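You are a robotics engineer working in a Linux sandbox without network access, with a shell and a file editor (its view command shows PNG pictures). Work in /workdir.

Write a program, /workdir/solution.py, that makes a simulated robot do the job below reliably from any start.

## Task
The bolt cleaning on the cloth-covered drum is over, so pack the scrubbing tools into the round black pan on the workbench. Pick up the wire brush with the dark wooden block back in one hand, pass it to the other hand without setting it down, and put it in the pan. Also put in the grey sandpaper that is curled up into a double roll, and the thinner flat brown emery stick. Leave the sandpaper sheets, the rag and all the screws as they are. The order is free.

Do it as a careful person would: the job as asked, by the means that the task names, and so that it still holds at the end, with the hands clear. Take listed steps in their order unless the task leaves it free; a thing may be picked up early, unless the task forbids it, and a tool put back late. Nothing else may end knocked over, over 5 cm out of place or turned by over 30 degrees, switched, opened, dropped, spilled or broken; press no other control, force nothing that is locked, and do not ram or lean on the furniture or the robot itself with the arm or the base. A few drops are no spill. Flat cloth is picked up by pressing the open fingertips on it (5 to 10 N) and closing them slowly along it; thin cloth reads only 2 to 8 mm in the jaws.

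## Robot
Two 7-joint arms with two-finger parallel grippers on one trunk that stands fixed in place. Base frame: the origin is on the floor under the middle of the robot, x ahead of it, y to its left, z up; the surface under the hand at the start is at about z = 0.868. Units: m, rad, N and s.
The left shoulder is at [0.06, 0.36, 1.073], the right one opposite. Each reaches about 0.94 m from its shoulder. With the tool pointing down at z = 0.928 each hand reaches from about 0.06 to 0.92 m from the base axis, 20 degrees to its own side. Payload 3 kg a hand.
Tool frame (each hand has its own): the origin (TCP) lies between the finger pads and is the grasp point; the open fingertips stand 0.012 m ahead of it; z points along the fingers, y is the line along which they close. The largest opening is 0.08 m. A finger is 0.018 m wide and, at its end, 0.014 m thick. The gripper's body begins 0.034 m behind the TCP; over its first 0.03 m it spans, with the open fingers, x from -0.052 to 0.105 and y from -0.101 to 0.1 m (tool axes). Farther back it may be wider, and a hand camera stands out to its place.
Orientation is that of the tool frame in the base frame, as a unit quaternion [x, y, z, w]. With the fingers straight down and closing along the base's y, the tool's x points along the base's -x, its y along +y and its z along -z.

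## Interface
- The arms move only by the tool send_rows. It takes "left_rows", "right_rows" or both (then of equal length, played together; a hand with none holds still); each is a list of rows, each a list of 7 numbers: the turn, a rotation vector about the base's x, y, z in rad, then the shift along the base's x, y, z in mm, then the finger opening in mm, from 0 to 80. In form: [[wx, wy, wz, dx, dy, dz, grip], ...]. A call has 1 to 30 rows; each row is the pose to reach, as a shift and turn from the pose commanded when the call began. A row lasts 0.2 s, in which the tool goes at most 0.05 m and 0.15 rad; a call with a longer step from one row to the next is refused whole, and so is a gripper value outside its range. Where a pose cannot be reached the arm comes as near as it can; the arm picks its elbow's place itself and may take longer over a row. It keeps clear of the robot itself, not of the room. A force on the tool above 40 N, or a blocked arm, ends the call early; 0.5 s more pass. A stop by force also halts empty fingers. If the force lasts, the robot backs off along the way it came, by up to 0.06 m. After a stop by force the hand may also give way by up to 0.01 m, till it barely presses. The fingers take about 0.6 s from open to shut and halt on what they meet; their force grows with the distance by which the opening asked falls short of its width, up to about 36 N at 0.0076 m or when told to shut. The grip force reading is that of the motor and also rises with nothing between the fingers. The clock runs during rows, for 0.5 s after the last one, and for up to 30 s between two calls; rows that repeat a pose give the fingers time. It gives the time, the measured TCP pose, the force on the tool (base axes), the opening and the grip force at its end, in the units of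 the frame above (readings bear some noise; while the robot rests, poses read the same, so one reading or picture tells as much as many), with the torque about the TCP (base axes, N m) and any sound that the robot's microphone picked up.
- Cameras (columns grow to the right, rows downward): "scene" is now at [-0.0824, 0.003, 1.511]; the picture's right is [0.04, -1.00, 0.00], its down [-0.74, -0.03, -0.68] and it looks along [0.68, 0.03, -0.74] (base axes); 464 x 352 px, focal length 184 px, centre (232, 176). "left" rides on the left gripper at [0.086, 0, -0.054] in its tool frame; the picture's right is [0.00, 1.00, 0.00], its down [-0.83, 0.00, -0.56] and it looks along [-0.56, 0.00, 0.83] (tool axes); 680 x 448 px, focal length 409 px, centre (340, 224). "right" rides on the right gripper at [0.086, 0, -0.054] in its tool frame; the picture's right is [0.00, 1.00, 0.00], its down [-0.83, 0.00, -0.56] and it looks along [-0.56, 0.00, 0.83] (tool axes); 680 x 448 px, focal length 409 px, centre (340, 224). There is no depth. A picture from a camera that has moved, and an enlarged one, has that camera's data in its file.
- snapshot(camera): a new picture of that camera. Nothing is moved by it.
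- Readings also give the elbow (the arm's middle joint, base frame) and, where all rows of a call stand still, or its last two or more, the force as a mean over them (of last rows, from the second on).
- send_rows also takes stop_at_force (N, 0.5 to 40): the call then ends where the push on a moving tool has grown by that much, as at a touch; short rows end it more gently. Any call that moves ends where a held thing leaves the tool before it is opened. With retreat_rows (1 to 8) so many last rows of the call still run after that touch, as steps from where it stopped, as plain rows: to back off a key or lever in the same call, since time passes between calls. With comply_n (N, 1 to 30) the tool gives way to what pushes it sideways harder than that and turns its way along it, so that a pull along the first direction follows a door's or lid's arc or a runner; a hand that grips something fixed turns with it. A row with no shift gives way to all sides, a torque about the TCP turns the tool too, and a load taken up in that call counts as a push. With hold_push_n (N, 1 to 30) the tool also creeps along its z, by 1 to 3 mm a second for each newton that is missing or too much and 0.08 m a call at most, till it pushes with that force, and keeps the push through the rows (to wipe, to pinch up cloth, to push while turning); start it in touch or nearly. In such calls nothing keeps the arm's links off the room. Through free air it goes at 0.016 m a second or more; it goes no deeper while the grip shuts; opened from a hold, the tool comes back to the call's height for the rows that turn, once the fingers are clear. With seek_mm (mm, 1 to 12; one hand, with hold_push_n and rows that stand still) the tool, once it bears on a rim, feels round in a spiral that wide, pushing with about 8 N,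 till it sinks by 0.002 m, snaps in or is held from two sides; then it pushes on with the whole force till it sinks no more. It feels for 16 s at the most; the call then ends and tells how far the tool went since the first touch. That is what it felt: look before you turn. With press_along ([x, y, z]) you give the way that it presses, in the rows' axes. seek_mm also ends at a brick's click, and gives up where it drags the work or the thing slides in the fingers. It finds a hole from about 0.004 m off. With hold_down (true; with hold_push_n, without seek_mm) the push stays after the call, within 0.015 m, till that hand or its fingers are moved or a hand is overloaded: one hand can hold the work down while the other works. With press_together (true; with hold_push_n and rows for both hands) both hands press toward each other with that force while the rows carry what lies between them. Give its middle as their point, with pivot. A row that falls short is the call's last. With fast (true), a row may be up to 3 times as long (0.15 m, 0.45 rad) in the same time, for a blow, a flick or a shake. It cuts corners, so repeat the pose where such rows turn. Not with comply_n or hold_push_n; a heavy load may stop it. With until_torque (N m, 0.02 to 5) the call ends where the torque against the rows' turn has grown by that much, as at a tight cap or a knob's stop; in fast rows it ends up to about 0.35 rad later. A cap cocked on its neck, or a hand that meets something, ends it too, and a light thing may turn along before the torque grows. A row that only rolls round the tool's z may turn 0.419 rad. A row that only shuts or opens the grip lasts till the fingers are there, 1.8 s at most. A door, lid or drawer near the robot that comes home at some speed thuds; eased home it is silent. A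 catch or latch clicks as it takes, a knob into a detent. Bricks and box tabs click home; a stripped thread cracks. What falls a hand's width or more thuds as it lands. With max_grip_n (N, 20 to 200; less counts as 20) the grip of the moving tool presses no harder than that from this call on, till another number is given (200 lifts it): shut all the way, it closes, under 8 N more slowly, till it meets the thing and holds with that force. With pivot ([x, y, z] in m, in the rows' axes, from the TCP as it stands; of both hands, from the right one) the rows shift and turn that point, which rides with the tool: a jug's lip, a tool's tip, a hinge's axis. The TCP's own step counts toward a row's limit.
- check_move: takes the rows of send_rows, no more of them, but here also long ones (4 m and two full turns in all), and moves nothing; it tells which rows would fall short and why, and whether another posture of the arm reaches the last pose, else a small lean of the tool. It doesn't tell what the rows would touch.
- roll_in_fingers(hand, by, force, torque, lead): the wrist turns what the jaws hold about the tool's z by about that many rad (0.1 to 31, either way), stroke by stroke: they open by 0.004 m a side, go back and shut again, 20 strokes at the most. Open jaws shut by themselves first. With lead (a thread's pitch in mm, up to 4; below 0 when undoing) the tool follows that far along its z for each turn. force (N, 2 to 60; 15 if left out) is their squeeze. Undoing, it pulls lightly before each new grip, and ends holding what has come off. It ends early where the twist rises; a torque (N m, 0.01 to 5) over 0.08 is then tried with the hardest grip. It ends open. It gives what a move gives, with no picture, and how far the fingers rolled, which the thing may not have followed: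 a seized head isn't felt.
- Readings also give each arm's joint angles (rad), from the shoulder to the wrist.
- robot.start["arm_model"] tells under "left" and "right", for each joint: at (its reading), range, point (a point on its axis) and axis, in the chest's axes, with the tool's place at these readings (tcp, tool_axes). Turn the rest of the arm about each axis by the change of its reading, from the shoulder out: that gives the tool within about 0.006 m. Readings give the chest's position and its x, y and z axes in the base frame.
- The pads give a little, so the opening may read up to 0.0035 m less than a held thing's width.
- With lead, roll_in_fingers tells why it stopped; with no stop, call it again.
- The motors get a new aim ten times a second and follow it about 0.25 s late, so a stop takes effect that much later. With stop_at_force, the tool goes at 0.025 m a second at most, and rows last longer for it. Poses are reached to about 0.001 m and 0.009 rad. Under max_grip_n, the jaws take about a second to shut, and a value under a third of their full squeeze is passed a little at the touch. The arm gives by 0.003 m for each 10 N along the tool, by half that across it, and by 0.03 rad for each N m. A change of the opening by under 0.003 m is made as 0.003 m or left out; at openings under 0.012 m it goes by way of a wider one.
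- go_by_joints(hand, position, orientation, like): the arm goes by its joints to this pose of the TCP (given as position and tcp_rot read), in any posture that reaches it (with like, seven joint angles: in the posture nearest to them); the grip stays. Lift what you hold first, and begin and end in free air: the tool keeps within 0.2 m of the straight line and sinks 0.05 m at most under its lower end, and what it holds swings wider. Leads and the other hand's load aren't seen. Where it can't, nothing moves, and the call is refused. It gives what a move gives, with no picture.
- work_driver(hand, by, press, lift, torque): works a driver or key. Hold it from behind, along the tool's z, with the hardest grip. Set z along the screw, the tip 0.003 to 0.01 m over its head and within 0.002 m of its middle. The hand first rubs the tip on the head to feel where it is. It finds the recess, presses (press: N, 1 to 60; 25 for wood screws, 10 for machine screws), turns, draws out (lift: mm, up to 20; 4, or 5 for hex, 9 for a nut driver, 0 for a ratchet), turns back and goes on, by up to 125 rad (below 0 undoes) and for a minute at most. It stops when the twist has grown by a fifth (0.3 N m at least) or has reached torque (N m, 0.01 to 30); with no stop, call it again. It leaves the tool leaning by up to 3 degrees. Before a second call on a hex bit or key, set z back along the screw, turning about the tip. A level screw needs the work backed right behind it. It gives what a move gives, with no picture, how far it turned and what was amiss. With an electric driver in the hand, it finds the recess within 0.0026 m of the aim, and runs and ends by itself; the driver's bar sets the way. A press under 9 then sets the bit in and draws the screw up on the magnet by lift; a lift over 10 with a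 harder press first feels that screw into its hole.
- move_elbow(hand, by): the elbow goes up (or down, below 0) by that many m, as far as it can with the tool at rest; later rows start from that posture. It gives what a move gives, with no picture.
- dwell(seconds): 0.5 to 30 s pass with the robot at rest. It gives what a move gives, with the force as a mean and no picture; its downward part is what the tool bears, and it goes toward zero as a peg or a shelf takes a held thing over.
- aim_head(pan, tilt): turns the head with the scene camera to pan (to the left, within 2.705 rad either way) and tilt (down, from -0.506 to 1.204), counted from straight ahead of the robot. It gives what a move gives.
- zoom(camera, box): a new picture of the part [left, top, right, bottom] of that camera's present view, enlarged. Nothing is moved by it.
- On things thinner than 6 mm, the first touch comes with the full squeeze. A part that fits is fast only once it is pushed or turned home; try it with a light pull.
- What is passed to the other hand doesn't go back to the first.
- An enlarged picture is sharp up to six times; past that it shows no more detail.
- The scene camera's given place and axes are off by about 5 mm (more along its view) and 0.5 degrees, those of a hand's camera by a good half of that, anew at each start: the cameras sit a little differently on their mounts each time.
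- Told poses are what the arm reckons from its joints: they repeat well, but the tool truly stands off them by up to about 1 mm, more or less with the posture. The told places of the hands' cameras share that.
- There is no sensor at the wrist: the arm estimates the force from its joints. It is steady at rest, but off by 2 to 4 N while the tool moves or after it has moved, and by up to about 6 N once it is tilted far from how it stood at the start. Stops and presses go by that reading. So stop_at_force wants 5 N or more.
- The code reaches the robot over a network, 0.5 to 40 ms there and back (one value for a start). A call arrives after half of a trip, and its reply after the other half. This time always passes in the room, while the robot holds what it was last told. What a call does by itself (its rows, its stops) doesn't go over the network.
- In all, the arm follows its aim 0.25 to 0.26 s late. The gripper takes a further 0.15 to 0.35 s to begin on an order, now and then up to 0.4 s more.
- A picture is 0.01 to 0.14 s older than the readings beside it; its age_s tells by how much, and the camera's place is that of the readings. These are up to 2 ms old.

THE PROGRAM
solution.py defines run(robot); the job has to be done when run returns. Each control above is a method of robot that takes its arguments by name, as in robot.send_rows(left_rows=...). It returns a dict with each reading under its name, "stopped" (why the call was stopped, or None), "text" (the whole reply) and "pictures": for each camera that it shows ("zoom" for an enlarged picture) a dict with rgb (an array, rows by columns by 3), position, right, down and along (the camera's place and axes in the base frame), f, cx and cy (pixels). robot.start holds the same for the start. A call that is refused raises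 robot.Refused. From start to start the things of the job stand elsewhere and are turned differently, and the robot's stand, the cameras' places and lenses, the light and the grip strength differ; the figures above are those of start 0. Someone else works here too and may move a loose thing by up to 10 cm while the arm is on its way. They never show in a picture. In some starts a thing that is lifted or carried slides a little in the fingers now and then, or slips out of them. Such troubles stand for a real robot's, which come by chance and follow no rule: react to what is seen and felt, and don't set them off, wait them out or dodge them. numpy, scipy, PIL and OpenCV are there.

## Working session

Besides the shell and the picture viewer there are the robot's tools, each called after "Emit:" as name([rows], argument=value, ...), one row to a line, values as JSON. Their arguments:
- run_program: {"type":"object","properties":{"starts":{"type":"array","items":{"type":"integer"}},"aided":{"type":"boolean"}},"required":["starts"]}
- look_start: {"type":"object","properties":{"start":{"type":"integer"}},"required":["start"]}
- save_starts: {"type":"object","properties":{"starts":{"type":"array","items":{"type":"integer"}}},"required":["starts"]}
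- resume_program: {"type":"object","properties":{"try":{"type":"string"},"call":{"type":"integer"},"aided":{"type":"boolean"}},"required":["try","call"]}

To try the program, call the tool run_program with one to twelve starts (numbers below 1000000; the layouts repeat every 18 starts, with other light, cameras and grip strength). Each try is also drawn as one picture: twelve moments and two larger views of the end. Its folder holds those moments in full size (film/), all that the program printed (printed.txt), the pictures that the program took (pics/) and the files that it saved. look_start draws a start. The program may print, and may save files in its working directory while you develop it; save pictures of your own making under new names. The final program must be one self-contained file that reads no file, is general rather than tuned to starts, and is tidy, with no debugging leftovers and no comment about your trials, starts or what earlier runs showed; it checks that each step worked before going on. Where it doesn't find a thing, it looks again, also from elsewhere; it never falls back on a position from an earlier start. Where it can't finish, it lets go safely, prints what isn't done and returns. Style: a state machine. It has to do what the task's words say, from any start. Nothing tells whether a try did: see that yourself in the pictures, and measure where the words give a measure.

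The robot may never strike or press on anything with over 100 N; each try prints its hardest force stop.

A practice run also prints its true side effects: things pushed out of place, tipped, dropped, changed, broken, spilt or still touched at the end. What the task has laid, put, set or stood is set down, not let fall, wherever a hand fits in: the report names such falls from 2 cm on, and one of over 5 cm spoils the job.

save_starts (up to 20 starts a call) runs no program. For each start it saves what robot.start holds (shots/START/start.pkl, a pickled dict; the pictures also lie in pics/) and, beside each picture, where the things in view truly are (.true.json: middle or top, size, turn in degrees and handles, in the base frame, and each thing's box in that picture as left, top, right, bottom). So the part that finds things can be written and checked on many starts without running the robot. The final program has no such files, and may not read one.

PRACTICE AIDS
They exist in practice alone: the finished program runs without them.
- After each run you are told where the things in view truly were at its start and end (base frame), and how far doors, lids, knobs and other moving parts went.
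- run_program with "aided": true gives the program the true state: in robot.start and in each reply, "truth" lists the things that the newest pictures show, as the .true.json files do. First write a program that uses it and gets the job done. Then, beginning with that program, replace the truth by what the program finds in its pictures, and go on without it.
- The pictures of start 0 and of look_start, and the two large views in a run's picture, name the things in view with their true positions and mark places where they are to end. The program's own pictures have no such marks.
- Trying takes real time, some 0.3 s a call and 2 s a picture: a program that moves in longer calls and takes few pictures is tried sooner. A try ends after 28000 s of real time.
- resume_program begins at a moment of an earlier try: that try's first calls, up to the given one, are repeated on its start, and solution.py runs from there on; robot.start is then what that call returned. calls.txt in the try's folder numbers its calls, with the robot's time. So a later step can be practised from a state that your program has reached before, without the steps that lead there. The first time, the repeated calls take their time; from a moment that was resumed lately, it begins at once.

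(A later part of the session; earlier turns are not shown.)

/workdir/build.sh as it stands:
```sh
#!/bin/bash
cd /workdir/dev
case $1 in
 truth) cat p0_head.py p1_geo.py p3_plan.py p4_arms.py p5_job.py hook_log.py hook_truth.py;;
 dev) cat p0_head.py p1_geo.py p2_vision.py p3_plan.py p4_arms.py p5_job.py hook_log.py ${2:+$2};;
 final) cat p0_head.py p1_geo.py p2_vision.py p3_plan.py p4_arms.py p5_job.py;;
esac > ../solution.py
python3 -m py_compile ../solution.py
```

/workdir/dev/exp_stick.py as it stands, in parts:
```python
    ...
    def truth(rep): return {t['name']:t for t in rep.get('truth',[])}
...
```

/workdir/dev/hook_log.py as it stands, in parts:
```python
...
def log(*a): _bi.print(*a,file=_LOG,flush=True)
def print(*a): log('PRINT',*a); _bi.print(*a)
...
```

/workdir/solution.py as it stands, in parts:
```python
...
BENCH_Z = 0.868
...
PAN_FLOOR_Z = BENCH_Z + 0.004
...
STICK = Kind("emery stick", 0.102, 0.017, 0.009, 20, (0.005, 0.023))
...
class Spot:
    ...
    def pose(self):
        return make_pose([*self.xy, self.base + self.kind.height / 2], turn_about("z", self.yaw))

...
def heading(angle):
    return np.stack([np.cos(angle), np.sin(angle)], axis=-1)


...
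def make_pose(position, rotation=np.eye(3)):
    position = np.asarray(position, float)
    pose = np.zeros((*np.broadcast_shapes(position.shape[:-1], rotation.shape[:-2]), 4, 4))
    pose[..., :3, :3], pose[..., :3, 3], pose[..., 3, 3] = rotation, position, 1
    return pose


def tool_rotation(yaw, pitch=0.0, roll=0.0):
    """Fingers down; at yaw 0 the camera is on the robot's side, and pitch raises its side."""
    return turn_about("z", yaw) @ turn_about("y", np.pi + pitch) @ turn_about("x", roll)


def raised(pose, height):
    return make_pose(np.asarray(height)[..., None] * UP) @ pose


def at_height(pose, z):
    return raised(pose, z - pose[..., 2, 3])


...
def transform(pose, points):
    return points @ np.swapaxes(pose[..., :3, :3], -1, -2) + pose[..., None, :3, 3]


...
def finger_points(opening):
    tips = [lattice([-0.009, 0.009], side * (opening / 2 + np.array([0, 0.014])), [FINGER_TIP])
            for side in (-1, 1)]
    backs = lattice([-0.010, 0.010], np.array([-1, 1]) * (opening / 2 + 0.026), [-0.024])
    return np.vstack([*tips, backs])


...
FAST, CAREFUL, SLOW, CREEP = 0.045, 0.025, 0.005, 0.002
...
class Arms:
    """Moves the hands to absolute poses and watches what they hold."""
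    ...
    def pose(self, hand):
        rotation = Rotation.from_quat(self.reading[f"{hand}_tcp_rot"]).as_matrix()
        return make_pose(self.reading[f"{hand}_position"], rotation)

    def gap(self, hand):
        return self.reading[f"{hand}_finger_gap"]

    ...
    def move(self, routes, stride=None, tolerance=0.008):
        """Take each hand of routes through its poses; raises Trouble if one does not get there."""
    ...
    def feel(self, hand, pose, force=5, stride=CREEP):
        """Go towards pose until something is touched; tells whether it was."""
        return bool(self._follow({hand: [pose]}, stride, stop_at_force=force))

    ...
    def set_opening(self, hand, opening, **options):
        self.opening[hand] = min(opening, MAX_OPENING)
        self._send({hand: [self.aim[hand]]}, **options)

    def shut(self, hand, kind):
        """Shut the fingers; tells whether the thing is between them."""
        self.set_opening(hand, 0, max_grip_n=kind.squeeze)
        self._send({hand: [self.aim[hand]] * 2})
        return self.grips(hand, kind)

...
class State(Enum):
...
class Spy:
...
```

```bash
cd /workdir && head -70 runs/015_start208/log.txt | cut -c1-170; cat dev/mont.py; cat dev/show.py
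```

```text
STATE SURVEY None
  #0 PIC v01_SURVEY_l
      match black pan [0.711 0.14 ] b 0 0.91 1.00 -> 0.91
      match emery stick [ 0.68  -0.095] b 0 0.91 1.00 -> 0.91
    SEE emery stick [ 0.6796 -0.095 ] yaw 178 b 0 
    SEE black pan [0.7108 0.1396] yaw 0 b 0 
  #0 PIC v02_SURVEY_r
      match emery stick [ 0.681 -0.092] b 0 0.97 1.00 -> 0.97
      match wire brush [ 0.696 -0.202] b -1 0.56 1.00 -> 0.56
    SEE emery stick [ 0.6814 -0.0918] yaw -1 b 0 
    SEE wire brush [ 0.6961 -0.2021] yaw 5 b -1 
  #1 t3.9 l n8 [0.58, 0.5198, 1.1583] q [-0.1, -0.1, -0.2, 1.9, -0.0, 1.3, -0.3] F [-0.2, -2.3, -1.0] gap 0.08 0.0 
  #2 t6.5 r n7 [0.6624, -0.1248, 1.1443] q [0.2, 0.6, 0.1, 1.0, 0.1, 1.9, 0.6] F [1.4, 1.5, -0.2] gap 0.08 0.0 
  #3 PIC v03_SURVEY_r
      match black pan [0.712 0.136] b 0 0.96 0.45 -> 0.82
      match black pan [0.713 0.136] b 0 0.96 0.45 -> 0.82
      match emery stick [ 0.681 -0.094] b 0 0.97 1.00 -> 0.97
      match wire brush [ 0.695 -0.203] b -1 0.72 1.00 -> 0.72
    SEE emery stick [ 0.6809 -0.0944] yaw -2 b 0 
    SEE black pan [0.7125 0.1355] yaw 0 b 0 
    SEE wire brush [ 0.6953 -0.2033] yaw 4 b -1 
  #4 t9.2 r n3 [0.5693, -0.1332, 1.139] q [0.2, 0.3, 0.2, 1.5, 0.2, 1.8, 0.6] F [0.9, -0.3, -0.4] gap 0.08 0.0 
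  #5 PIC v04_SURVEY_r
      match black pan [0.713 0.135] b 0 0.97 0.23 -> -1.00
      match black pan [0.712 0.134] b 0 0.97 0.23 -> -1.00
      match sandpaper roll [ 0.365 -0.224] b 0 0.82 0.81 -> -1.00
      match emery stick [ 0.68  -0.095] b 0 0.97 1.00 -> 0.97
      match wire brush [ 0.696 -0.204] b -1 0.68 0.67 -> -1.00
    SEE emery stick [ 0.6803 -0.0946] yaw 178 b 0 
  #6 t11.2 r n4 [0.714, -0.1021, 1.1347] q [0.3, 0.6, 0.1, 1.1, -0.0, 1.6, 0.6] F [0.9, 0.4, 0.4] gap 0.08 0.1 
  #7 PIC v05_SURVEY_r
      match black pan [0.712 0.136] b 0 0.98 0.30 -> 0.77
      match black pan [0.712 0.137] b 0 0.98 0.30 -> 0.77
      match emery stick [ 0.681 -0.094] b 0 0.99 0.93 -> 0.97
      match wire brush [ 0.698 -0.202] b -1 0.73 1.00 -> 0.73
    SEE emery stick [ 0.6808 -0.0935] yaw 177 b 0 
    SEE black pan [0.7118 0.1364] yaw 0 b 0 
    SEE wire brush [ 0.6976 -0.2024] yaw 4 b -1 
  #8 t13.3 r n4 [0.6623, -0.2531, 1.1443] q [0.1, 0.4, 0.1, 1.2, 0.1, 1.8, 0.4] F [1.5, 1.4, 0.8] gap 0.08 0.1 
  #9 PIC v06_SURVEY_r
      match emery stick [ 0.681 -0.093] b 0 0.97 1.00 -> 0.97
      match wire brush [ 0.698 -0.203] b -1 0.80 1.00 -> 0.80
    SEE emery stick [ 0.6807 -0.0932] yaw -1 b 0 
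    SEE wire brush [ 0.6979 -0.2034] yaw 5 b -1 
  #10 t16.0 r n7 [0.5796, -0.5203, 1.1577] q [-0.2, -0.1, -0.1, 1.9, -0.0, 1.3, -0.3] F [1.2, 1.2, 0.9] gap 0.08 0.2 
  #11 t19.8 l n12 [0.6255, 0.0098, 1.1437] q [0.4, 0.6, 0.2, 1.1, 0.0, 1.7, 0.6] F [0.8, -0.5, -2.2] gap 0.08 0.2 
  #12 PIC v07_SURVEY_l
      match black pan [0.71  0.138] b 0 0.91 0.84 -> 0.88
      match black pan [0.71  0.138] b 0 0.91 0.84 -> 0.88
      match emery stick [ 0.678 -0.094] b 0 0.95 1.00 -> 0.95
      match wire brush [ 0.695 -0.202] b -1 0.75 0.95 -> 0.74
    SEE emery stick [ 0.6778 -0.0937] yaw -1 b 0 
    SEE black pan [0.71   0.1381] yaw 0 b 0 
    SEE wire brush [ 0.6954 -0.2021] yaw 4 b -1 
  #13 t23.3 l n12 [0.5796, 0.5214, 1.1577] q [-0.1, -0.1, -0.2, 1.9, -0.0, 1.3, -0.3] F [-0.3, -2.1, -1.7] gap 0.08 0.1 
  #14 t26.4 r n9 [0.6022, -0.1211, 1.139] q [0.2, 0.5, 0.2, 1.2, 0.1, 2.0, 0.4] F [0.9, 1.4, 0.3] gap 0.08 0.0 
  #15 PIC v08_SURVEY_r
      match black pan [0.712 0.135] b 0 0.97 0.17 -> -1.00
      match emery stick [ 0.679 -0.094] b 0 0.97 1.00 -> 0.97
      match wire brush [ 0.697 -0.203] b -1 0.72 0.90 -> 0.71
    SEE emery stick [ 0.6791 -0.094 ] yaw -2 b 0 
    SEE wire brush [ 0.6968 -0.203 ] yaw 3 b -1 
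  #16 t29.4 r n4 [0.682, -0.1195, 1.1348] q [0.2, 0.4, 0.2, 1.3, -0.0, 1.5, 0.4] F [0.9, 0.5, 2.2] gap 0.08 0.0 
  #17 PIC v09_SURVEY_r
      match black pan [0.712 0.136] b 0 0.95 0.45 -> 0.81
      match black pan [0.712 0.137] b 0 0.95 0.45 -> 0.81
      match emery stick [ 0.68  -0.094] b 0 0.98 1.00 -> 0.98
      match wire brush [ 0.696 -0.203] b -1 0.72 1.00 -> 0.72
    SEE emery stick [ 0.6796 -0.0935] yaw -2 b 0 
    SEE black pan [0.7125 0.137 ] yaw 0 b 0 
import cv2,numpy as np,sys,glob
def mont(ims,cols,w,out='/workdir/tmp/m.png',labels=None):
    L=[]
    for i,im in enumerate(ims):
        lab=labels[i] if labels else None
        if isinstance(im,str): lab=lab or '/'.join(im.split('/')[-2:])[:-4]; im=cv2.imread(im)
        im=cv2.resize(im,(w,int(round(w*im.shape[0]/im.shape[1]))),interpolation=cv2.INTER_AREA)
        if lab: cv2.putText(im,lab,(3,12),0,0.4,(0,255,0),1)
        L.append(im)
    h=max(i.shape[0] for i in L); L=[np.pad(i,((0,h-i.shape[0]),(0,0),(0,0))) for i in L]
    while len(L)%cols: L.append(L[0]*0)
    cv2.imwrite(out,np.vstack([np.hstack(L[i:i+cols]) for i in range(0,len(L),cols)]))
if __name__=='__main__': mont(sys.argv[3:],int(sys.argv[1]),int(sys.argv[2]))
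import sys; sys.path.insert(0,'/workdir/dev')
from data import *; from mont import mont
parts('p0_head','p1_geo','p2_vision')
K={'roll':ROLL,'stick':STICK,'brush':BRUSH,'pan':PAN}; kind=K[sys.argv[1]]
ims=[];labs=[]
for f in sys.argv[2:]:
    d=[x for x in shots() if x['name'].startswith(f)][0] if f[0]=='s' else load(glob.glob('/workdir/runs/'+f+'*.pkl')[0])
    v=mkview(d); im=d['pic']['rgb'][...,::-1].copy()
    ev=sum(v.likeness(c)[...,None]*np.array(k) for (c,_),k in zip(PARTS[kind],((0,130,200),(200,0,200))))+(1-v.visible[...,None])*60; ev=ev.clip(0,255).astype(np.uint8)
    ms=sorted(matches(v,kind),key=lambda p:-p[0].score)
    for m,s in ms[:1]:
        for _,sol in PARTS[kind]:
            for p in v.project(v.outline(transform(m.pose,sol))[0]):
                for x in(im,ev): cv2.circle(x,tuple(int(round(a)) for a in p),1,(0,255,0),-1)
    ims+=[im,ev]; labs+=[f,' '.join('%.2f/%.2f/%d'%(m.score,m.share,s.bristles) for m,s in ms)]
mont(ims,4,480,labels=labs)
```

View /workdir/runs/015_start208/film.png

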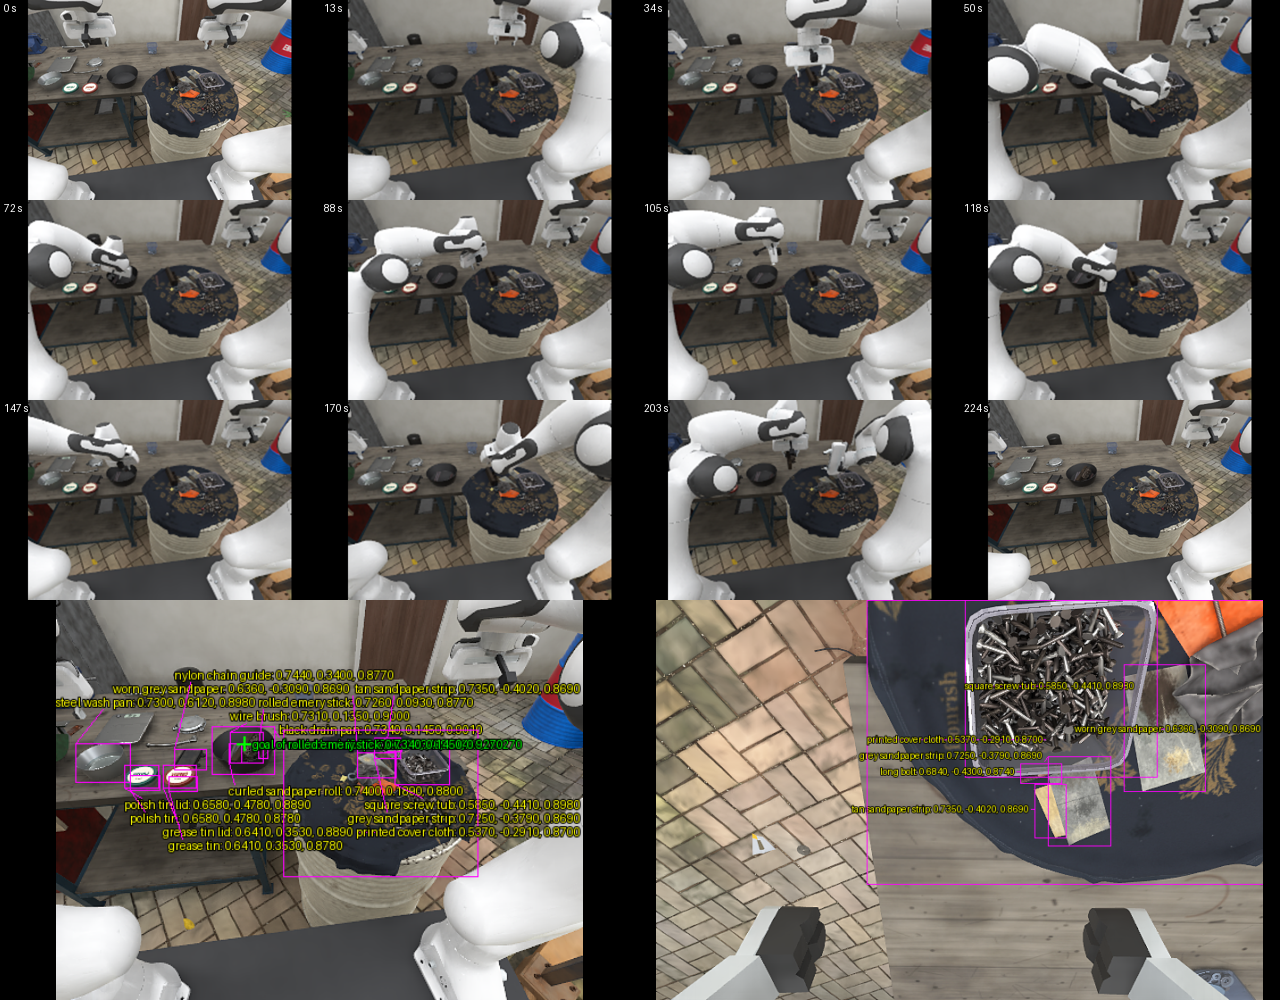

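```bash
cd /workdir && python3 dev/mont.py 3 480 runs/015_start208/v{19,20,21,23,24,25,26}_*.png runs/015_start203/v{11,12}_*.png
```

```text
(no output)
```

View /workdir/tmp/m.png

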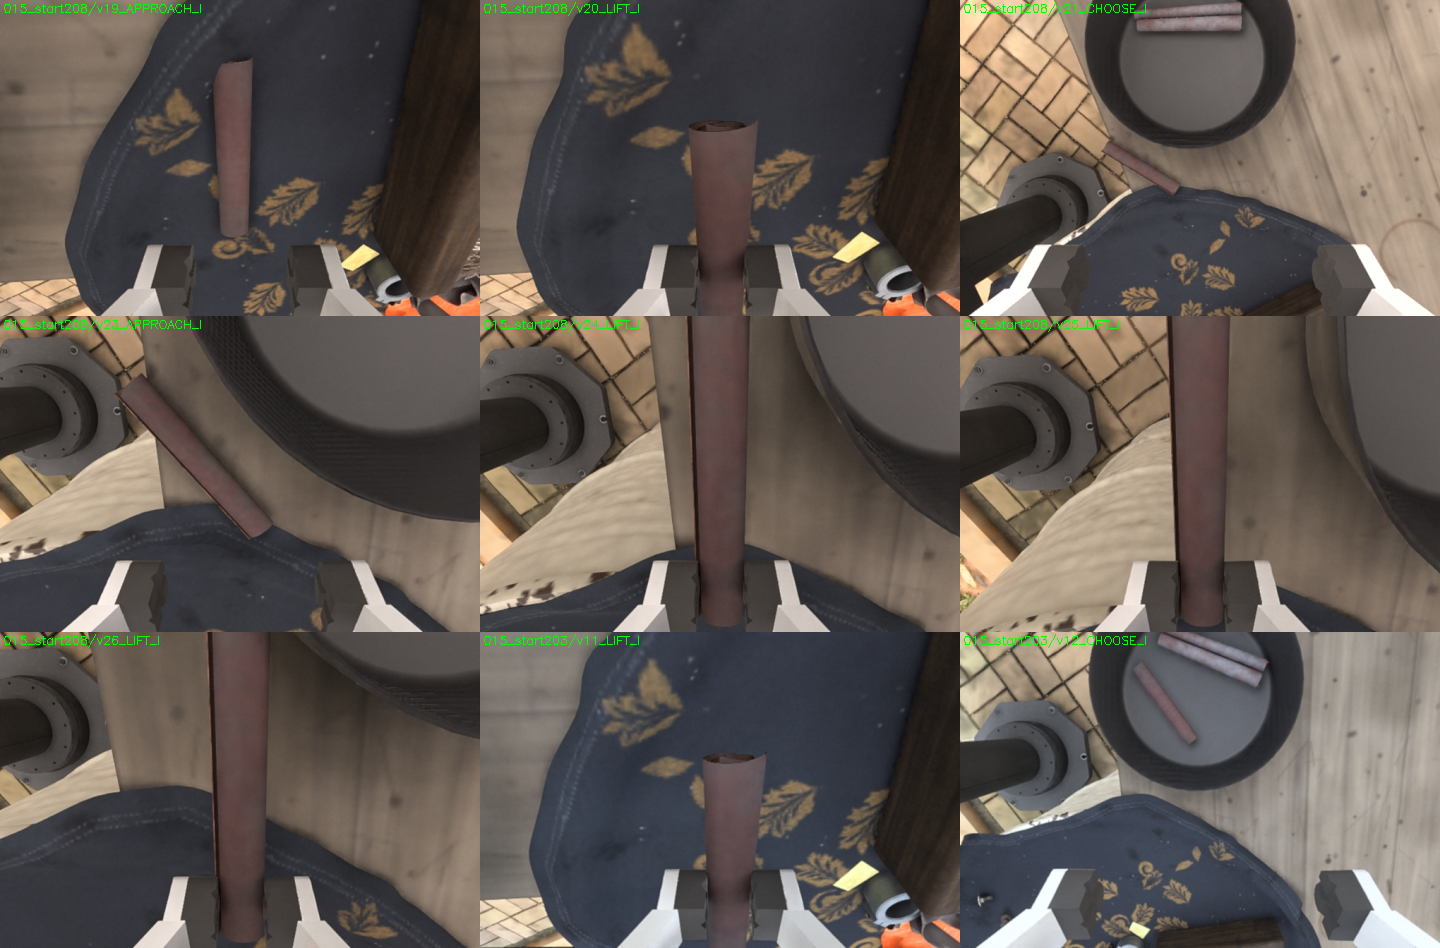

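```bash
cd /workdir && cat > dev/summ.py <<'EOF'
import sys,re,glob,numpy as np
for d in sorted(sum([glob.glob('/workdir/runs/'+a+'*') for a in sys.argv[1:]],[])):
    last={};st='';out=[];t=0;n=0
    for l in open(d+'/log.txt'):
        if l.startswith('STATE'):
            st=l.split()[1]; k=' '.join(l.split()[2:])
            if st=='LIFT': last.pop(k,None)
        m=re.match(r'\s+#(\d+) t([\d.]+)',l)
        if m: n,t=m.groups()
        m=re.match(r'\s+SEE (.*?) \[(.*?)\]',l)
        if m:
            p=np.array(m[2].split(),float)
            if m[1] in last and np.linalg.norm(p-last[m[1]])>0.011: out.append(f'JUMP {m[1]} {np.round((p-last[m[1]])*1000)} in {st} #{n}')
            last[m[1]]=p
        if l.startswith('PRINT') and 'is in the pan' not in l: out.append(f'#{n} '+l[6:110].strip())
        if 'INJECT' in l or 'Traceback' in l: out.append(l.strip())
        m=re.match(r'\s+MEASURE (.*?) +\[(.*?)\] (-?\d+)',l)
        if m and (np.abs(np.array(m[2].split(),float)).max()>6 or abs(int(m[3]))>6): out.append(f'#{n} '+l.strip())
    print(d.split('/')[-1],f't={t} calls={n}',' | '.join(out))
EOF
python3 dev/summ.py 014 015; sed -n 38,46p runs/015_start203/calls.txt | cut -c1-150; grep -h "placing\|grasp " runs/015_start20[1-6]/log.txt
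```

```text
014_start200 t=146.7 calls=83 
014_start201 t=259.8 calls=171 #60 carry: the pan does not stay in place | #80 carry: the pan does not stay in place | #100 carry: the pan does not stay in place | #120 carry: the pan does not stay in place
014_start206 t=361.0 calls=231 #32 carry: the pan does not stay in place | #52 carry: the pan does not stay in place | #72 carry: the pan does not stay in place | #92 carry: the pan does not stay in place | #112 carry: the pan does not stay in place | #132 carry: the pan does not stay in place | #153 carry: the pan does not stay in place | #173 carry: the pan does not stay in place | #231 Not done: the sandpaper roll is not in the pan.
015_start201 t=164.0 calls=97 
015_start202 t=190.0 calls=106 
015_start203 t=141.4 calls=78 #39 carry: the emery stick left the left hand
015_start204 t=150.2 calls=85 
015_start205 t=148.7 calls=83 #60 MEASURE wire brush  [-8. -0. -1.] -1
015_start206 t=148.4 calls=84 
015_start207 t=138.5 calls=85 
015_start208 t=224.4 calls=126 #59 carry: the emery stick left the left hand | #72 lift: the cloth moved with the emery stick | #75 lift: the cloth moved with the emery stick | #78 lift: the cloth moved with the emery stick | JUMP sandpaper roll [16.  7.] in CARRY #81 | JUMP black pan [23.  8.] in CARRY #81
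38 69.2 s send_rows
39 73.0 s send_rows
40 74.1 s send_rows
41 75.2 s move_elbow
42 76.9 s send_rows
43 76.9 s snapshot
44 81.6 s send_rows
45 88.1 s send_rows
46 88.1 s snapshot
   grasp left [ 0.6658 -0.161   0.886 ] along -15 pitch 8 sign 1 open 45 cost 7.0
   placing [0.7293 0.2707 0.8962] roll 11 gap 5 cost 5.5
   grasp left [ 0.7741 -0.0114  0.8856] along -15 pitch 8 sign 1 open 33 cost 5.1
   placing [0.705  0.1762 0.8923] roll -16 gap 2 cost 2.5
   grasp right [ 0.8466 -0.1016  0.906 ] along -45 pitch -13 sign -1 open 75 cost 5.6
   placing [0.7025 0.2225 0.9081] roll 0 gap 1 cost 1.0
   grasp left [ 0.3797 -0.2268  0.8848] along -0 pitch -0 sign -1 open 45 cost 4.9
   placing [0.745  0.0387 0.8918] roll 11 gap 2 cost 3.9
   grasp left [ 0.6589 -0.1008  0.8848] along -0 pitch -0 sign -1 open 33 cost 2.6
   placing [0.7762 0.1249 0.8918] roll -11 gap 3 cost 2.1
   grasp right [ 0.692 -0.21   0.906] along 14 pitch -0 sign 1 open 75 cost 1.3
   placing [0.7487 0.0947 0.9084] roll 0 gap 1 cost 1.0
   grasp left [ 0.574  -0.0299  0.8848] along 0 pitch -0 sign 1 open 45 cost 3.9
   placing [0.6892 0.2503 0.8918] roll 11 gap 2 cost 3.9
   grasp left [ 0.6971 -0.0215  0.8848] along 0 pitch -0 sign 1 open 33 cost 2.6
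   grasp right [ 0.715  -0.1317  0.906 ] along -16 pitch -0 sign 1 open 75 cost 3.1
   placing [0.7092 0.1806 0.9199] roll 0 gap 9 cost 2.7
   grasp left [ 0.5439 -0.1211  0.8853] along -0 pitch 8 sign 1 open 45 cost 5.7
   placing [0.8392 0.1564 0.8956] roll -11 gap 5 cost 5.7
   grasp left [ 0.6819 -0.098   0.8848] along -0 pitch -0 sign -1 open 33 cost 4.0
   placing [0.8077 0.0697 0.8952] roll 11 gap 0 cost 3.4
   grasp right [ 0.6911 -0.2098  0.906 ] along -16 pitch -0 sign -1 open 75 cost 1.5
   placing [0.8097 0.1053 0.9087] roll 0 gap 1 cost 1.0
   grasp left [ 0.5416 -0.0274  0.8848] along -0 pitch -0 sign -1 open 45 cost 4.4
   placing [0.7895 0.2365 0.8918] roll 11 gap 2 cost 3.9
   grasp left [ 0.6876 -0.0071  0.8848] along -0 pitch -0 sign -1 open 33 cost 2.8
   placing [0.7685 0.1469 0.8918] roll -11 gap 3 cost 2.1
   grasp right [ 0.7206 -0.1162  0.906 ] along 14 pitch -0 sign 1 open 75 cost 1.3
   placing [0.7939 0.1804 0.9096] roll 0 gap 1 cost 1.0
   grasp right [ 0.5322 -0.2178  0.8848] along 15 pitch -0 sign -1 open 45 cost 5.6
   placing [ 0.772  -0.0787  0.8928] roll 16 gap 2 cost 4.6
   grasp right [ 0.6664 -0.2362  0.8848] along 0 pitch -0 sign 1 open 33 cost 3.2
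   placing [0.7465 0.011  0.8952] roll -11 gap 0 cost 2.7
   grasp right [ 0.6959 -0.3461  0.906 ] along 14 pitch -0 sign 1 open 75 cost 1.9
   placing [ 0.7551 -0.0253  0.9109] roll 0 gap 1 cost 1.0
```

```bash
cd /workdir && cp solution.py tmp/solution_015.py && mkdir -p tmp/v015 && cp dev/p*.py tmp/v015/ && cat > dev/exp_lean.py <<'EOF'

def run(robot):
    spy=Spy(robot)
    class J: kind=STICK
    job=J(); arms=job.arms=Arms(spy); spy.job=job; spy.state=State.GRASP
    h='left'
    for lean,pitch in [(0,0),(10,0),(20,0),(30,0),(0,15),(0,30)]:
        arms.opening[h]=0.02 if lean<25 else 0.06
        P=make_pose([0.82,0.07,0.93],tool_rotation(0.0,np.radians(pitch),np.radians(lean)))
        arms.move({h:[P]},tolerance=0.02)
        low=transform(P,finger_points(arms.gap(h)))[:,2].min()-0.93
        arms.move({h:[at_height(P,BENCH_Z-low+0.004)]},tolerance=0.02)
        t=arms.feel(h,at_height(P,BENCH_Z-low-0.008),force=5,stride=0.0005)
        print('lean',lean,'pitch',pitch,'gap',arms.gap(h),'touch',t,'model lowest-bench %.1f'%(1000*(transform(arms.pose(h),finger_points(arms.gap(h)))[:,2].min()-BENCH_Z)),arms.reading[h+'_ft_force'])
        arms.move({h:[P]},tolerance=0.02)
    arms.move({h:[at_height(P,1.0)]},tolerance=0.02)
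    arms.opening[h]=0.027
    yaw=np.radians(131-180)
    pan=np.array([0.68,0.2089]); c=np.array([0.6449,0.1929]); c=c+heading(yaw)*((pan-c)@heading(yaw))
    for s in(1,-1):
        R=tool_rotation(yaw,np.radians(8),s*np.radians(14))
        if R[:2,2]@(c-pan)>0: break
    P=make_pose([*c,0.8765],R)@make_pose([0,0,-0.012])
    P=raised(P,PAN_FLOOR_Z-transform(P,finger_points(0.027))[:,2].min())
    arms.move({h:[at_height(P,1.0),raised(P,0.06)]},CAREFUL)
    spy.snapshot(camera=h)
    print(arms.feel(h,raised(P,0.002),stride=SLOW),arms.pose(h)[:3,3],P[:3,3])
    arms.set_opening(h,0.021)
    print(arms.feel(h,raised(P,-0.008),stride=0.001),arms.pose(h)[:3,3])
    spy.snapshot(camera=h)
    print(arms.shut(h,STICK),arms.gap(h))
    low=arms.aim[h]
    arms.move({h:[raised(low,0.03)]},SLOW)
    spy.snapshot(camera=h)
    print(arms.gap(h),spy.truth['rolled emery stick'])
    arms.feel(h,raised(low,0.001))
    arms.set_opening(h,0.03)
    arms.move({h:[at_height(P,1.1)]},CAREFUL)
    spy.snapshot(camera=h)
EOF
./build.sh dev exp_lean.py
```

```text
(no output)
```

Emit:
resume_program(try="015_start203", call=43, aided=true)

```text
start 203: the program crashed; ended at 80 s after 1 calls; force stops 0; side effects: emery stick was dropped, not set down; rolled emery stick was let fall 11 cm into its place; picture: runs/016_start203/film.png
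truly, at the start (base frame, m): wire brush middle [0.727, -0.128, 0.893], turned 12.0 degrees; black drain pan middle [0.677, 0.207, 0.901], turned 180.0 degrees; curled sandpaper roll middle [0.574, -0.029, 0.878], turned 87.0 degrees; rolled emery stick middle [0.698, -0.021, 0.874], turned -175.0 degrees; grey polishing rag middle [0.622, -0.197, 0.881], its own corners [[0.644, -0.253, 0.871], [0.675, -0.172, 0.875], [0.57, -0.185, 0.873], [0.597, -0.239, 0.878]], 99% lying open; orange fine sandpaper middle [0.565, -0.22, 0.872], its own corners [[0.614, -0.246, 0.869], [0.589, -0.165, 0.869], [0.527, -0.175, 0.888], [0.571, -0.303, 0.872]], 100% lying open; flange bolt middle [0.572, -0.157, 0.874], turned 172.0 degrees; threaded rod middle [0.606, -0.215, 0.871], turned 29.0 degrees; printed cover cloth middle [0.582, -0.235, 0.87], its own corners [[0.832, -0.411, 0.868], [0.783, -0.009, 0.869], [0.318, -0.083, 0.825], [0.423, -0.492, 0.834]], 95% lying open; cast alloy bracket middle [0.613, -0.154, 0.878], turned 154.0 degrees; hex bolt middle [0.546, -0.285, 0.872], turned 45.0 degrees; long bolt middle [0.538, -0.292, 0.872], turned -143.0 degrees; pan head screw middle [0.558, -0.306, 0.872], turned 51.0 degrees; hex bolt middle [0.525, -0.301, 0.873], turned -168.0 degrees; pan head screw middle [0.538, -0.321, 0.875], turned 105.0 degrees; yellow paper scrap middle [0.612, -0.121, 0.869], its own corners [[0.618, -0.135, 0.869], [0.628, -0.12, 0.869], [0.604, -0.109, 0.869], [0.598, -0.122, 0.869]], 100% lying open
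truly, at the end (base frame, m): wire brush middle [0.727, -0.128, 0.893], turned 12.0 degrees; black drain pan middle [0.678, 0.207, 0.901], turned 180.0 degrees; curled sandpaper roll middle [0.693, 0.25, 0.881], turned 163.0 degrees; rolled emery stick middle [0.643, 0.192, 0.877], turned 130.0 degrees; yellow paper scrap middle [0.612, -0.121, 0.869], its own corners [[0.618, -0.135, 0.869], [0.628, -0.12, 0.869], [0.604, -0.109, 0.869], [0.598, -0.122, 0.869]], 100% lying open; tall washer tub middle [1.105, 0.024, 0.905], turned 96.0 degrees; cast alloy bracket middle [0.613, -0.154, 0.878], turned 154.0 degrees; square screw tub middle [0.648, -0.377, 0.898], turned 101.0 degrees; flange bolt middle [0.533, -0.397, 0.873], turned 45.0 degrees; flat washer middle [1.117, 0.003, 0.877], turned 4.0 degrees; pan head screw middle [0.521, -0.367, 0.875], turned 34.0 degrees; pan head screw middle [0.547, -0.346, 0.872], turned 137.0 degrees; long bolt middle [0.524, -0.354, 0.873], turned 21.0 degrees; grey polishing rag middle [0.622, -0.197, 0.881], its own corners [[0.644, -0.253, 0.871], [0.675, -0.172, 0.875], [0.57, -0.185, 0.873], [0.597, -0.239, 0.878]], 99% lying open; pan head screw middle [0.528, -0.34, 0.875], turned -166.0 degrees; flange bolt middle [0.572, -0.157, 0.874], turned 172.0 degrees
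Traceback (most recent call last):
  File "solution.py", line 1480, in run
    arms.move({h:[P]},tolerance=0.02)
    ~~~~~~~~~^^^^^^^^^^^^^^^^^^^^^^^^
  File "solution.py", line 984, in move
    raise OutOfReach(f"the {hand} hand fell short of its aim")
<run_path>.OutOfReach: the left hand fell short of its aim
```

```bash
cd /workdir && cat runs/016_start203/log.txt | cut -c1-250; sed -i 's/P=make_pose(\[0.82,0.07,0.93\],tool_rotation(0.0,/P=make_pose([0.70,0.03,0.93],tool_rotation(np.pi\/2,/' dev/exp_lean.py; sed -i 's/^    h=.left.$/    h="left"; arms.move({h:[make_pose([0.70,0.03,1.0],tool_rotation(np.pi\/2))]})/' dev/exp_lean.py; ./build.sh dev exp_lean.py
```

```text
  #1 t80.3 l n15 [0.8052, 0.0742, 0.9513] q [0.3, 1.2, 0.3, 0.4, -0.3, 1.5, 0.3] F [0.1, 0.5, -0.1] gap 0.0198 0.1 
      TEXT ['left hand out of reach, approached as far as the arm can: row 14 (row 14: the arm is stretched; short by 0.009 m and 0.052 rad)']
```

Emit:
resume_program(try="015_start203", call=43, aided=true)

```text
start 203: the program crashed; ended at 85 s after 3 calls; force stops 1, the hardest at 56 N; side effects: shirt is still touched; emery stick was dropped, not set down; rolled emery stick was let fall 11 cm into its place; picture: runs/017_start203/film.png
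truly, at the start (base frame, m): wire brush middle [0.727, -0.128, 0.893], turned 12.0 degrees; black drain pan middle [0.677, 0.207, 0.901], turned 180.0 degrees; curled sandpaper roll middle [0.574, -0.029, 0.878], turned 87.0 degrees; rolled emery stick middle [0.698, -0.021, 0.874], turned -175.0 degrees; grey polishing rag middle [0.622, -0.197, 0.881], its own corners [[0.644, -0.253, 0.871], [0.675, -0.172, 0.875], [0.57, -0.185, 0.873], [0.597, -0.239, 0.878]], 99% lying open; orange fine sandpaper middle [0.565, -0.22, 0.872], its own corners [[0.614, -0.246, 0.869], [0.589, -0.165, 0.869], [0.527, -0.175, 0.888], [0.571, -0.303, 0.872]], 100% lying open; flange bolt middle [0.572, -0.157, 0.874], turned 172.0 degrees; threaded rod middle [0.606, -0.215, 0.871], turned 29.0 degrees; printed cover cloth middle [0.582, -0.235, 0.87], its own corners [[0.832, -0.411, 0.868], [0.783, -0.009, 0.869], [0.318, -0.083, 0.825], [0.423, -0.492, 0.834]], 95% lying open; cast alloy bracket middle [0.613, -0.154, 0.878], turned 154.0 degrees; hex bolt middle [0.546, -0.285, 0.872], turned 45.0 degrees; long bolt middle [0.538, -0.292, 0.872], turned -143.0 degrees; pan head screw middle [0.558, -0.306, 0.872], turned 51.0 degrees; hex bolt middle [0.525, -0.301, 0.873], turned -168.0 degrees; pan head screw middle [0.538, -0.321, 0.875], turned 105.0 degrees; yellow paper scrap middle [0.612, -0.121, 0.869], its own corners [[0.618, -0.135, 0.869], [0.628, -0.12, 0.869], [0.604, -0.109, 0.869], [0.598, -0.122, 0.869]], 100% lying open
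truly, at the end (base frame, m): wire brush middle [0.727, -0.128, 0.893], turned 12.0 degrees; black drain pan middle [0.678, 0.207, 0.901], turned 180.0 degrees; curled sandpaper roll middle [0.693, 0.25, 0.881], turned 163.0 degrees; rolled emery stick middle [0.643, 0.192, 0.877], turned 130.0 degrees; yellow paper scrap middle [0.612, -0.121, 0.869], its own corners [[0.618, -0.135, 0.869], [0.628, -0.12, 0.869], [0.604, -0.109, 0.869], [0.598, -0.122, 0.869]], 100% lying open; cast alloy bracket middle [0.613, -0.154, 0.878], turned 154.0 degrees; flange bolt middle [0.572, -0.157, 0.874], turned 172.0 degrees; grey polishing rag middle [0.622, -0.197, 0.881], its own corners [[0.644, -0.253, 0.871], [0.675, -0.172, 0.875], [0.57, -0.185, 0.873], [0.597, -0.239, 0.878]], 99% lying open; worn grey sandpaper middle [0.682, -0.241, 0.869], its own corners [[0.754, -0.234, 0.869], [0.722, -0.176, 0.869], [0.617, -0.251, 0.869], [0.635, -0.303, 0.869]], 100% lying open; orange fine sandpaper middle [0.565, -0.22, 0.872], its own corners [[0.614, -0.246, 0.869], [0.589, -0.165, 0.869], [0.527, -0.175, 0.888], [0.571, -0.303, 0.872]], 100% lying open; printed cover cloth middle [0.582, -0.235, 0.87], its own corners [[0.832, -0.411, 0.868], [0.782, -0.007, 0.869], [0.319, -0.083, 0.825], [0.423, -0.492, 0.834]], 95% lying open; fairing screw middle [0.425, -0.115, 0.876], turned 96.0 degrees; square screw tub middle [0.648, -0.377, 0.898], turned 101.0 degrees; flange bolt middle [0.533, -0.397, 0.873], turned 45.0 degrees; fairing screw middle [0.402, -0.08, 0.875], turned 100.0 degrees; pan head screw middle [0.521, -0.367, 0.875], turned 34.0 degrees
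Traceback (most recent call last):
  File "solution.py", line 1482, in run
    arms.move({h:[at_height(P,BENCH_Z-low+0.004)]},tolerance=0.02)
    ~~~~~~~~~^^^^^^^^^^^^^^^^^^^^^^^^^^^^^^^^^^^^^^^^^^^^^^^^^^^^^
  File "solution.py", line 981, in move
    raise Trouble(stopped)
<run_path>.Trouble: stopped in row 2 (left hand): the force on the tool passed its limit at 56 N (the readings are from after the stop); the commanded pose is now the measured one
```

```bash
cd /workdir && cat runs/017_start203/log.txt | cut -c1-350
```

```text
  #1 t82.8 l n27 [0.6997, 0.0293, 1.001] q [0.4, 0.6, 0.1, 1.4, -0.0, 1.2, 2.1] F [-0.3, 1.2, 1.4] gap 0.08 0.1 
  #2 t83.9 l n2 [0.6996, 0.0301, 0.9303] q [0.4, 0.7, 0.1, 1.4, -0.0, 1.0, 2.1] F [0.3, 0.8, 1.9] gap 0.0598 0.1 
  #3 t85.0 l n2 [0.7006, 0.0293, 0.8937] q [0.4, 0.7, 0.1, 1.5, -0.0, 1.0, 2.1] F [1.3, 0.3, 2.2] gap 0.0353 0.2 STOP stopped in row 2 (left hand): the force on the tool passed its limit at 56 N (the readings are from after the stop); the commanded pose is now the mea
      TEXT ['stops so far: 1, the hardest at 56 N']
```

```bash
cd /workdir && python3 - <<'EOF'
s=open('dev/exp_lean.py').read()
s=s.replace("arms.opening[h]=0.02 if lean<25 else 0.06","arms.set_opening(h,0.02 if lean<25 else 0.06)")
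s=s.replace("arms.move({h:[at_height(P,BENCH_Z-low+0.004)]},tolerance=0.02)","arms.feel(h,at_height(P,BENCH_Z-low+0.004),stride=SLOW)")
s=s.replace("[(0,0),(10,0),(20,0),(30,0),(0,15),(0,30)]","[(0,0),(10,0),(20,0),(26,0),(0,15),(0,30)]")
open('dev/exp_lean.py','w').write(s)
EOF
./build.sh dev exp_lean.py
```

```text
(no output)
```

Emit:
resume_program(try="015_start203", call=43, aided=true)

```text
start 203: the program ran to its end; ended at 152 s after 46 calls; force stops 0; side effects: emery stick was dropped, not set down; rolled emery stick was let fall 11 cm into its place; picture: runs/018_start203/film.png
truly, at the start (base frame, m): wire brush middle [0.727, -0.128, 0.893], turned 12.0 degrees; black drain pan middle [0.677, 0.207, 0.901], turned 180.0 degrees; curled sandpaper roll middle [0.574, -0.029, 0.878], turned 87.0 degrees; rolled emery stick middle [0.698, -0.021, 0.874], turned -175.0 degrees; grey polishing rag middle [0.622, -0.197, 0.881], its own corners [[0.644, -0.253, 0.871], [0.675, -0.172, 0.875], [0.57, -0.185, 0.873], [0.597, -0.239, 0.878]], 99% lying open; orange fine sandpaper middle [0.565, -0.22, 0.872], its own corners [[0.614, -0.246, 0.869], [0.589, -0.165, 0.869], [0.527, -0.175, 0.888], [0.571, -0.303, 0.872]], 100% lying open; flange bolt middle [0.572, -0.157, 0.874], turned 172.0 degrees; threaded rod middle [0.606, -0.215, 0.871], turned 29.0 degrees; printed cover cloth middle [0.582, -0.235, 0.87], its own corners [[0.832, -0.411, 0.868], [0.783, -0.009, 0.869], [0.318, -0.083, 0.825], [0.423, -0.492, 0.834]], 95% lying open; cast alloy bracket middle [0.613, -0.154, 0.878], turned 154.0 degrees; hex bolt middle [0.546, -0.285, 0.872], turned 45.0 degrees; long bolt middle [0.538, -0.292, 0.872], turned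 -143.0 degrees; pan head screw middle [0.558, -0.306, 0.872], turned 51.0 degrees; hex bolt middle [0.525, -0.301, 0.873], turned -168.0 degrees; pan head screw middle [0.538, -0.321, 0.875], turned 105.0 degrees; yellow paper scrap middle [0.612, -0.121, 0.869], its own corners [[0.618, -0.135, 0.869], [0.628, -0.12, 0.869], [0.604, -0.109, 0.869], [0.598, -0.122, 0.869]], 100% lying open
truly, at the end (base frame, m): wire brush middle [0.727, -0.128, 0.893], turned 12.0 degrees; black drain pan middle [0.678, 0.213, 0.901], turned -180.0 degrees; curled sandpaper roll middle [0.692, 0.254, 0.881], turned 163.0 degrees; rolled emery stick middle [0.639, 0.193, 0.877], turned 130.0 degrees; square screw tub middle [0.648, -0.377, 0.898], turned 101.0 degrees; flange bolt middle [0.533, -0.397, 0.873], turned 45.0 degrees; grease tin lid middle [0.605, 0.417, 0.889], turned 96.0 degrees; fairing screw middle [0.511, -0.394, 0.876], turned 96.0 degrees; grease tin middle [0.605, 0.417, 0.878], turned 96.0 degrees; pan head screw middle [0.49, -0.39, 0.872], turned -148.0 degrees; pan head screw middle [0.51, -0.378, 0.872], turned 119.0 degrees; pan head screw middle [0.522, -0.367, 0.874], turned 37.0 degrees; flange bolt middle [0.505, -0.371, 0.874], turned -57.0 degrees; nylon chain guide middle [0.71, 0.417, 0.877], turned 176.0 degrees; pan head screw middle [0.494, -0.362, 0.88], turned 91.0 degrees; pan head screw middle [0.499, -0.363, 0.876], turned -26.0 degrees
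lean 0 pitch 0 gap 0.0198 touch True model lowest-bench 13.6 [0.5, 1.7, 0.5]
lean 10 pitch 0 gap 0.0198 touch True model lowest-bench 13.6 [1.2, 1.0, 2.9]
lean 20 pitch 0 gap 0.0198 touch True model lowest-bench 13.6 [-1.0, 2.2, 2.0]
lean 26 pitch 0 gap 0.0598 touch True model lowest-bench 13.4 [1.5, 1.7, 0.5]
lean 0 pitch 15 gap 0.0198 touch True model lowest-bench 13.5 [-0.7, 0.5, 1.0]
lean 0 pitch 30 gap 0.0198 touch True model lowest-bench 13.5 [-0.4, 1.2, 3.8]
False [0.6551 0.1848 0.8932] [0.65533946 0.18531578 0.8913709 ]
True [0.6558 0.1848 0.8908]
False 0.0
0.0 {'name': 'rolled emery stick', 'centre': [0.639, 0.193, 0.877], 'size': [0.102, 0.017, 0.009], 'yaw': 130.0, 'tilt': 0, 'foot_top_z': [0.872, 0.881]}
```

```bash
cd /workdir && cat runs/018_start203/log.txt | sed 's/q \[[^]]*\]//' | cut -c1-210 | sed -n '1,14p;30,60p'; python3 dev/mont.py 2 600 runs/018_start203/v0*.png
```

```text
  #1 t82.8 l n27 [0.7001, 0.0292, 1.0001]  F [-0.1, 1.7, 1.6] gap 0.08 0.1 
  #2 t86.0 l n1 [0.6992, 0.0291, 1.0006]  F [0.6, 1.2, 1.4] gap 0.0198 0.1 
  #3 t86.9 l n2 [0.6999, 0.0297, 0.9305]  F [0.2, 0.3, 0.4] gap 0.0198 0.0 
  #4 t89.4 l n10 [0.7, 0.0298, 0.8937]  F [-0.1, 2.4, 0.6] gap 0.0198 0.1 STOP stopped in row 10 (left hand): the force on the tool changed by as much as was asked; the commanded pose now lies on the row's line
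  #5 t91.7 l n30 [0.7002, 0.0294, 0.8936]  F [0.5, 1.7, 0.5] gap 0.0198 0.0 STOP stopped in row 9 (left hand): the force on the tool changed by as much as was asked; the commanded pose now lies on the row's lin
PRINT lean 0 pitch 0 gap 0.0198 touch True model lowest-bench 13.6 [0.5, 1.7, 0.5]
  #6 t92.4 l n1 [0.6991, 0.0305, 0.9291]  F [-0.7, -0.2, 2.1] gap 0.0198 0.0 
  #7 t93.1 l n1 [0.6991, 0.0304, 0.9293]  F [-0.5, -0.7, 2.4] gap 0.0198 0.0 
  #8 t94.2 l n2 [0.6997, 0.0302, 0.9302]  F [-1.3, 0.5, 1.1] gap 0.0198 0.0 
  #9 t96.5 l n9 [0.7009, 0.0311, 0.8972]  F [1.7, 0.7, 2.8] gap 0.0198 0.0 STOP stopped in row 9 (left hand): the force on the tool changed by as much as was asked; the commanded pose now lies on the row's line
  #10 t98.4 l n30 [0.7003, 0.0297, 0.8975]  F [1.2, 1.0, 2.9] gap 0.0198 0.1 STOP stopped in row 7 (left hand): the force on the tool changed by as much as was asked; the commanded pose now lies on the row's li
PRINT lean 10 pitch 0 gap 0.0198 touch True model lowest-bench 13.6 [1.2, 1.0, 2.9]
  #11 t99.1 l n1 [0.6997, 0.0301, 0.9292]  F [1.8, -0.6, -0.4] gap 0.0198 0.1 
  #12 t99.8 l n1 [0.7001, 0.0306, 0.9295]  F [1.9, -0.2, -0.3] gap 0.0198 0.0 
PRINT lean 0 pitch 15 gap 0.0198 touch True model lowest-bench 13.5 [-0.7, 0.5, 1.0]
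  #26 t121.0 l n1 [0.6994, 0.0301, 0.9285]  F [-0.4, 0.1, 2.2] gap 0.0198 0.1 
  #27 t121.7 l n1 [0.6994, 0.0302, 0.9292]  F [-0.4, 0.1, 2.9] gap 0.0198 0.0 
  #28 t122.8 l n3 [0.7001, 0.0304, 0.9305]  F [-0.9, 0.3, 1.6] gap 0.0198 0.1 
  #29 t125.2 l n9 [0.7003, 0.0295, 0.8961]  F [-0.5, 1.4, 4.2] gap 0.0198 0.1 STOP stopped in row 9 (left hand): the force on the tool changed by as much as was asked; the commanded pose now lies on the row's l
   MOVED black drain pan [0.678, 0.207, 0.901] 180.0 -> [0.678, 0.213, 0.901] -180.0 tilt 0
   MOVED curled sandpaper roll [0.693, 0.25, 0.881] 163.0 -> [0.692, 0.253, 0.881] 163.0 tilt 0
   MOVED rolled emery stick [0.643, 0.192, 0.877] 130.0 -> [0.643, 0.195, 0.877] 131.0 tilt 0
  #30 t127.1 l n30 [0.7001, 0.0303, 0.8964]  F [-0.4, 1.2, 3.8] gap 0.0198 0.1 STOP stopped in row 7 (left hand): the force on the tool changed by as much as was asked; the commanded pose now lies on the row's 
PRINT lean 0 pitch 30 gap 0.0198 touch True model lowest-bench 13.5 [-0.4, 1.2, 3.8]
  #31 t127.8 l n1 [0.6995, 0.0293, 0.9288]  F [0.6, -0.4, 0.4] gap 0.0198 0.1 
  #32 t128.7 l n2 [0.6997, 0.0305, 0.9996]  F [-0.3, 0.8, 0.7] gap 0.0198 0.0 
  #33 t134.3 l n25 [0.655, 0.1854, 0.9509]  F [0.7, 1.6, 2.2] gap 0.027 0.0 
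  #34 PIC v01_GRASP_l
  #35 t137.2 l n12 [0.6551, 0.1848, 0.8932]  F [0.0, 2.7, 2.1] gap 0.027 0.0 
PRINT False [0.6551 0.1848 0.8932] [0.65533946 0.18531578 0.8913709 ]
  #36 t138.2 l n1 [0.6551, 0.1849, 0.8933]  F [0.0, 2.7, 2.2] gap 0.022 0.1 
  #37 t140.1 l n10 [0.6558, 0.1848, 0.8908]  F [0.2, 2.6, 1.6] gap 0.022 0.1 STOP stopped in row 7 (left hand): the force on the tool changed by as much as was asked; the commanded pose now lies on the row's li
PRINT True [0.6558 0.1848 0.8908]
  #38 PIC v02_GRASP_l
  #39 t141.9 l n1 [0.6565, 0.1846, 0.8938]  F [0.4, 1.3, 7.6] gap 0.0 0.3 
   MOVED rolled emery stick [0.643, 0.196, 0.877] 131.0 -> [0.64, 0.193, 0.877] 130.0 tilt 1
  #40 t142.8 l n2 [0.6565, 0.1846, 0.8938]  F [0.3, 1.4, 7.6] gap 0.0 1.0 
PRINT False 0.0
  #41 t144.7 l n7 [0.6551, 0.185, 0.9208]  F [0.3, 0.8, -1.2] gap 0.0 0.8 
  #42 PIC v03_GRASP_l
PRINT 0.0 {'name': 'rolled emery stick', 'centre': [0.639, 0.193, 0.877], 'size': [0.102, 0.017, 0.009], 'yaw': 130.0, 'tilt': 0, 'foot_top_z': [0.872, 0.881]}
  #43 t148.6 l n15 [0.6563, 0.1849, 0.8939]  F [-1.3, 2.5, 2.0] gap 0.0 0.4 STOP stopped in row 15 (left hand): the force on the tool changed by as much as was asked; the commanded pose now lies on the row's li
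  #44 t149.8 l n1 [0.6557, 0.1848, 0.8941]  F [-1.1, 2.0, 1.7] gap 0.0301 0.1 
  #45 t152.1 l n9 [0.6551, 0.1858, 1.0996]  F [-2.1, -0.6, -0.1] gap 0.0301 0.2 
  #46 PIC v04_GRASP_l
```

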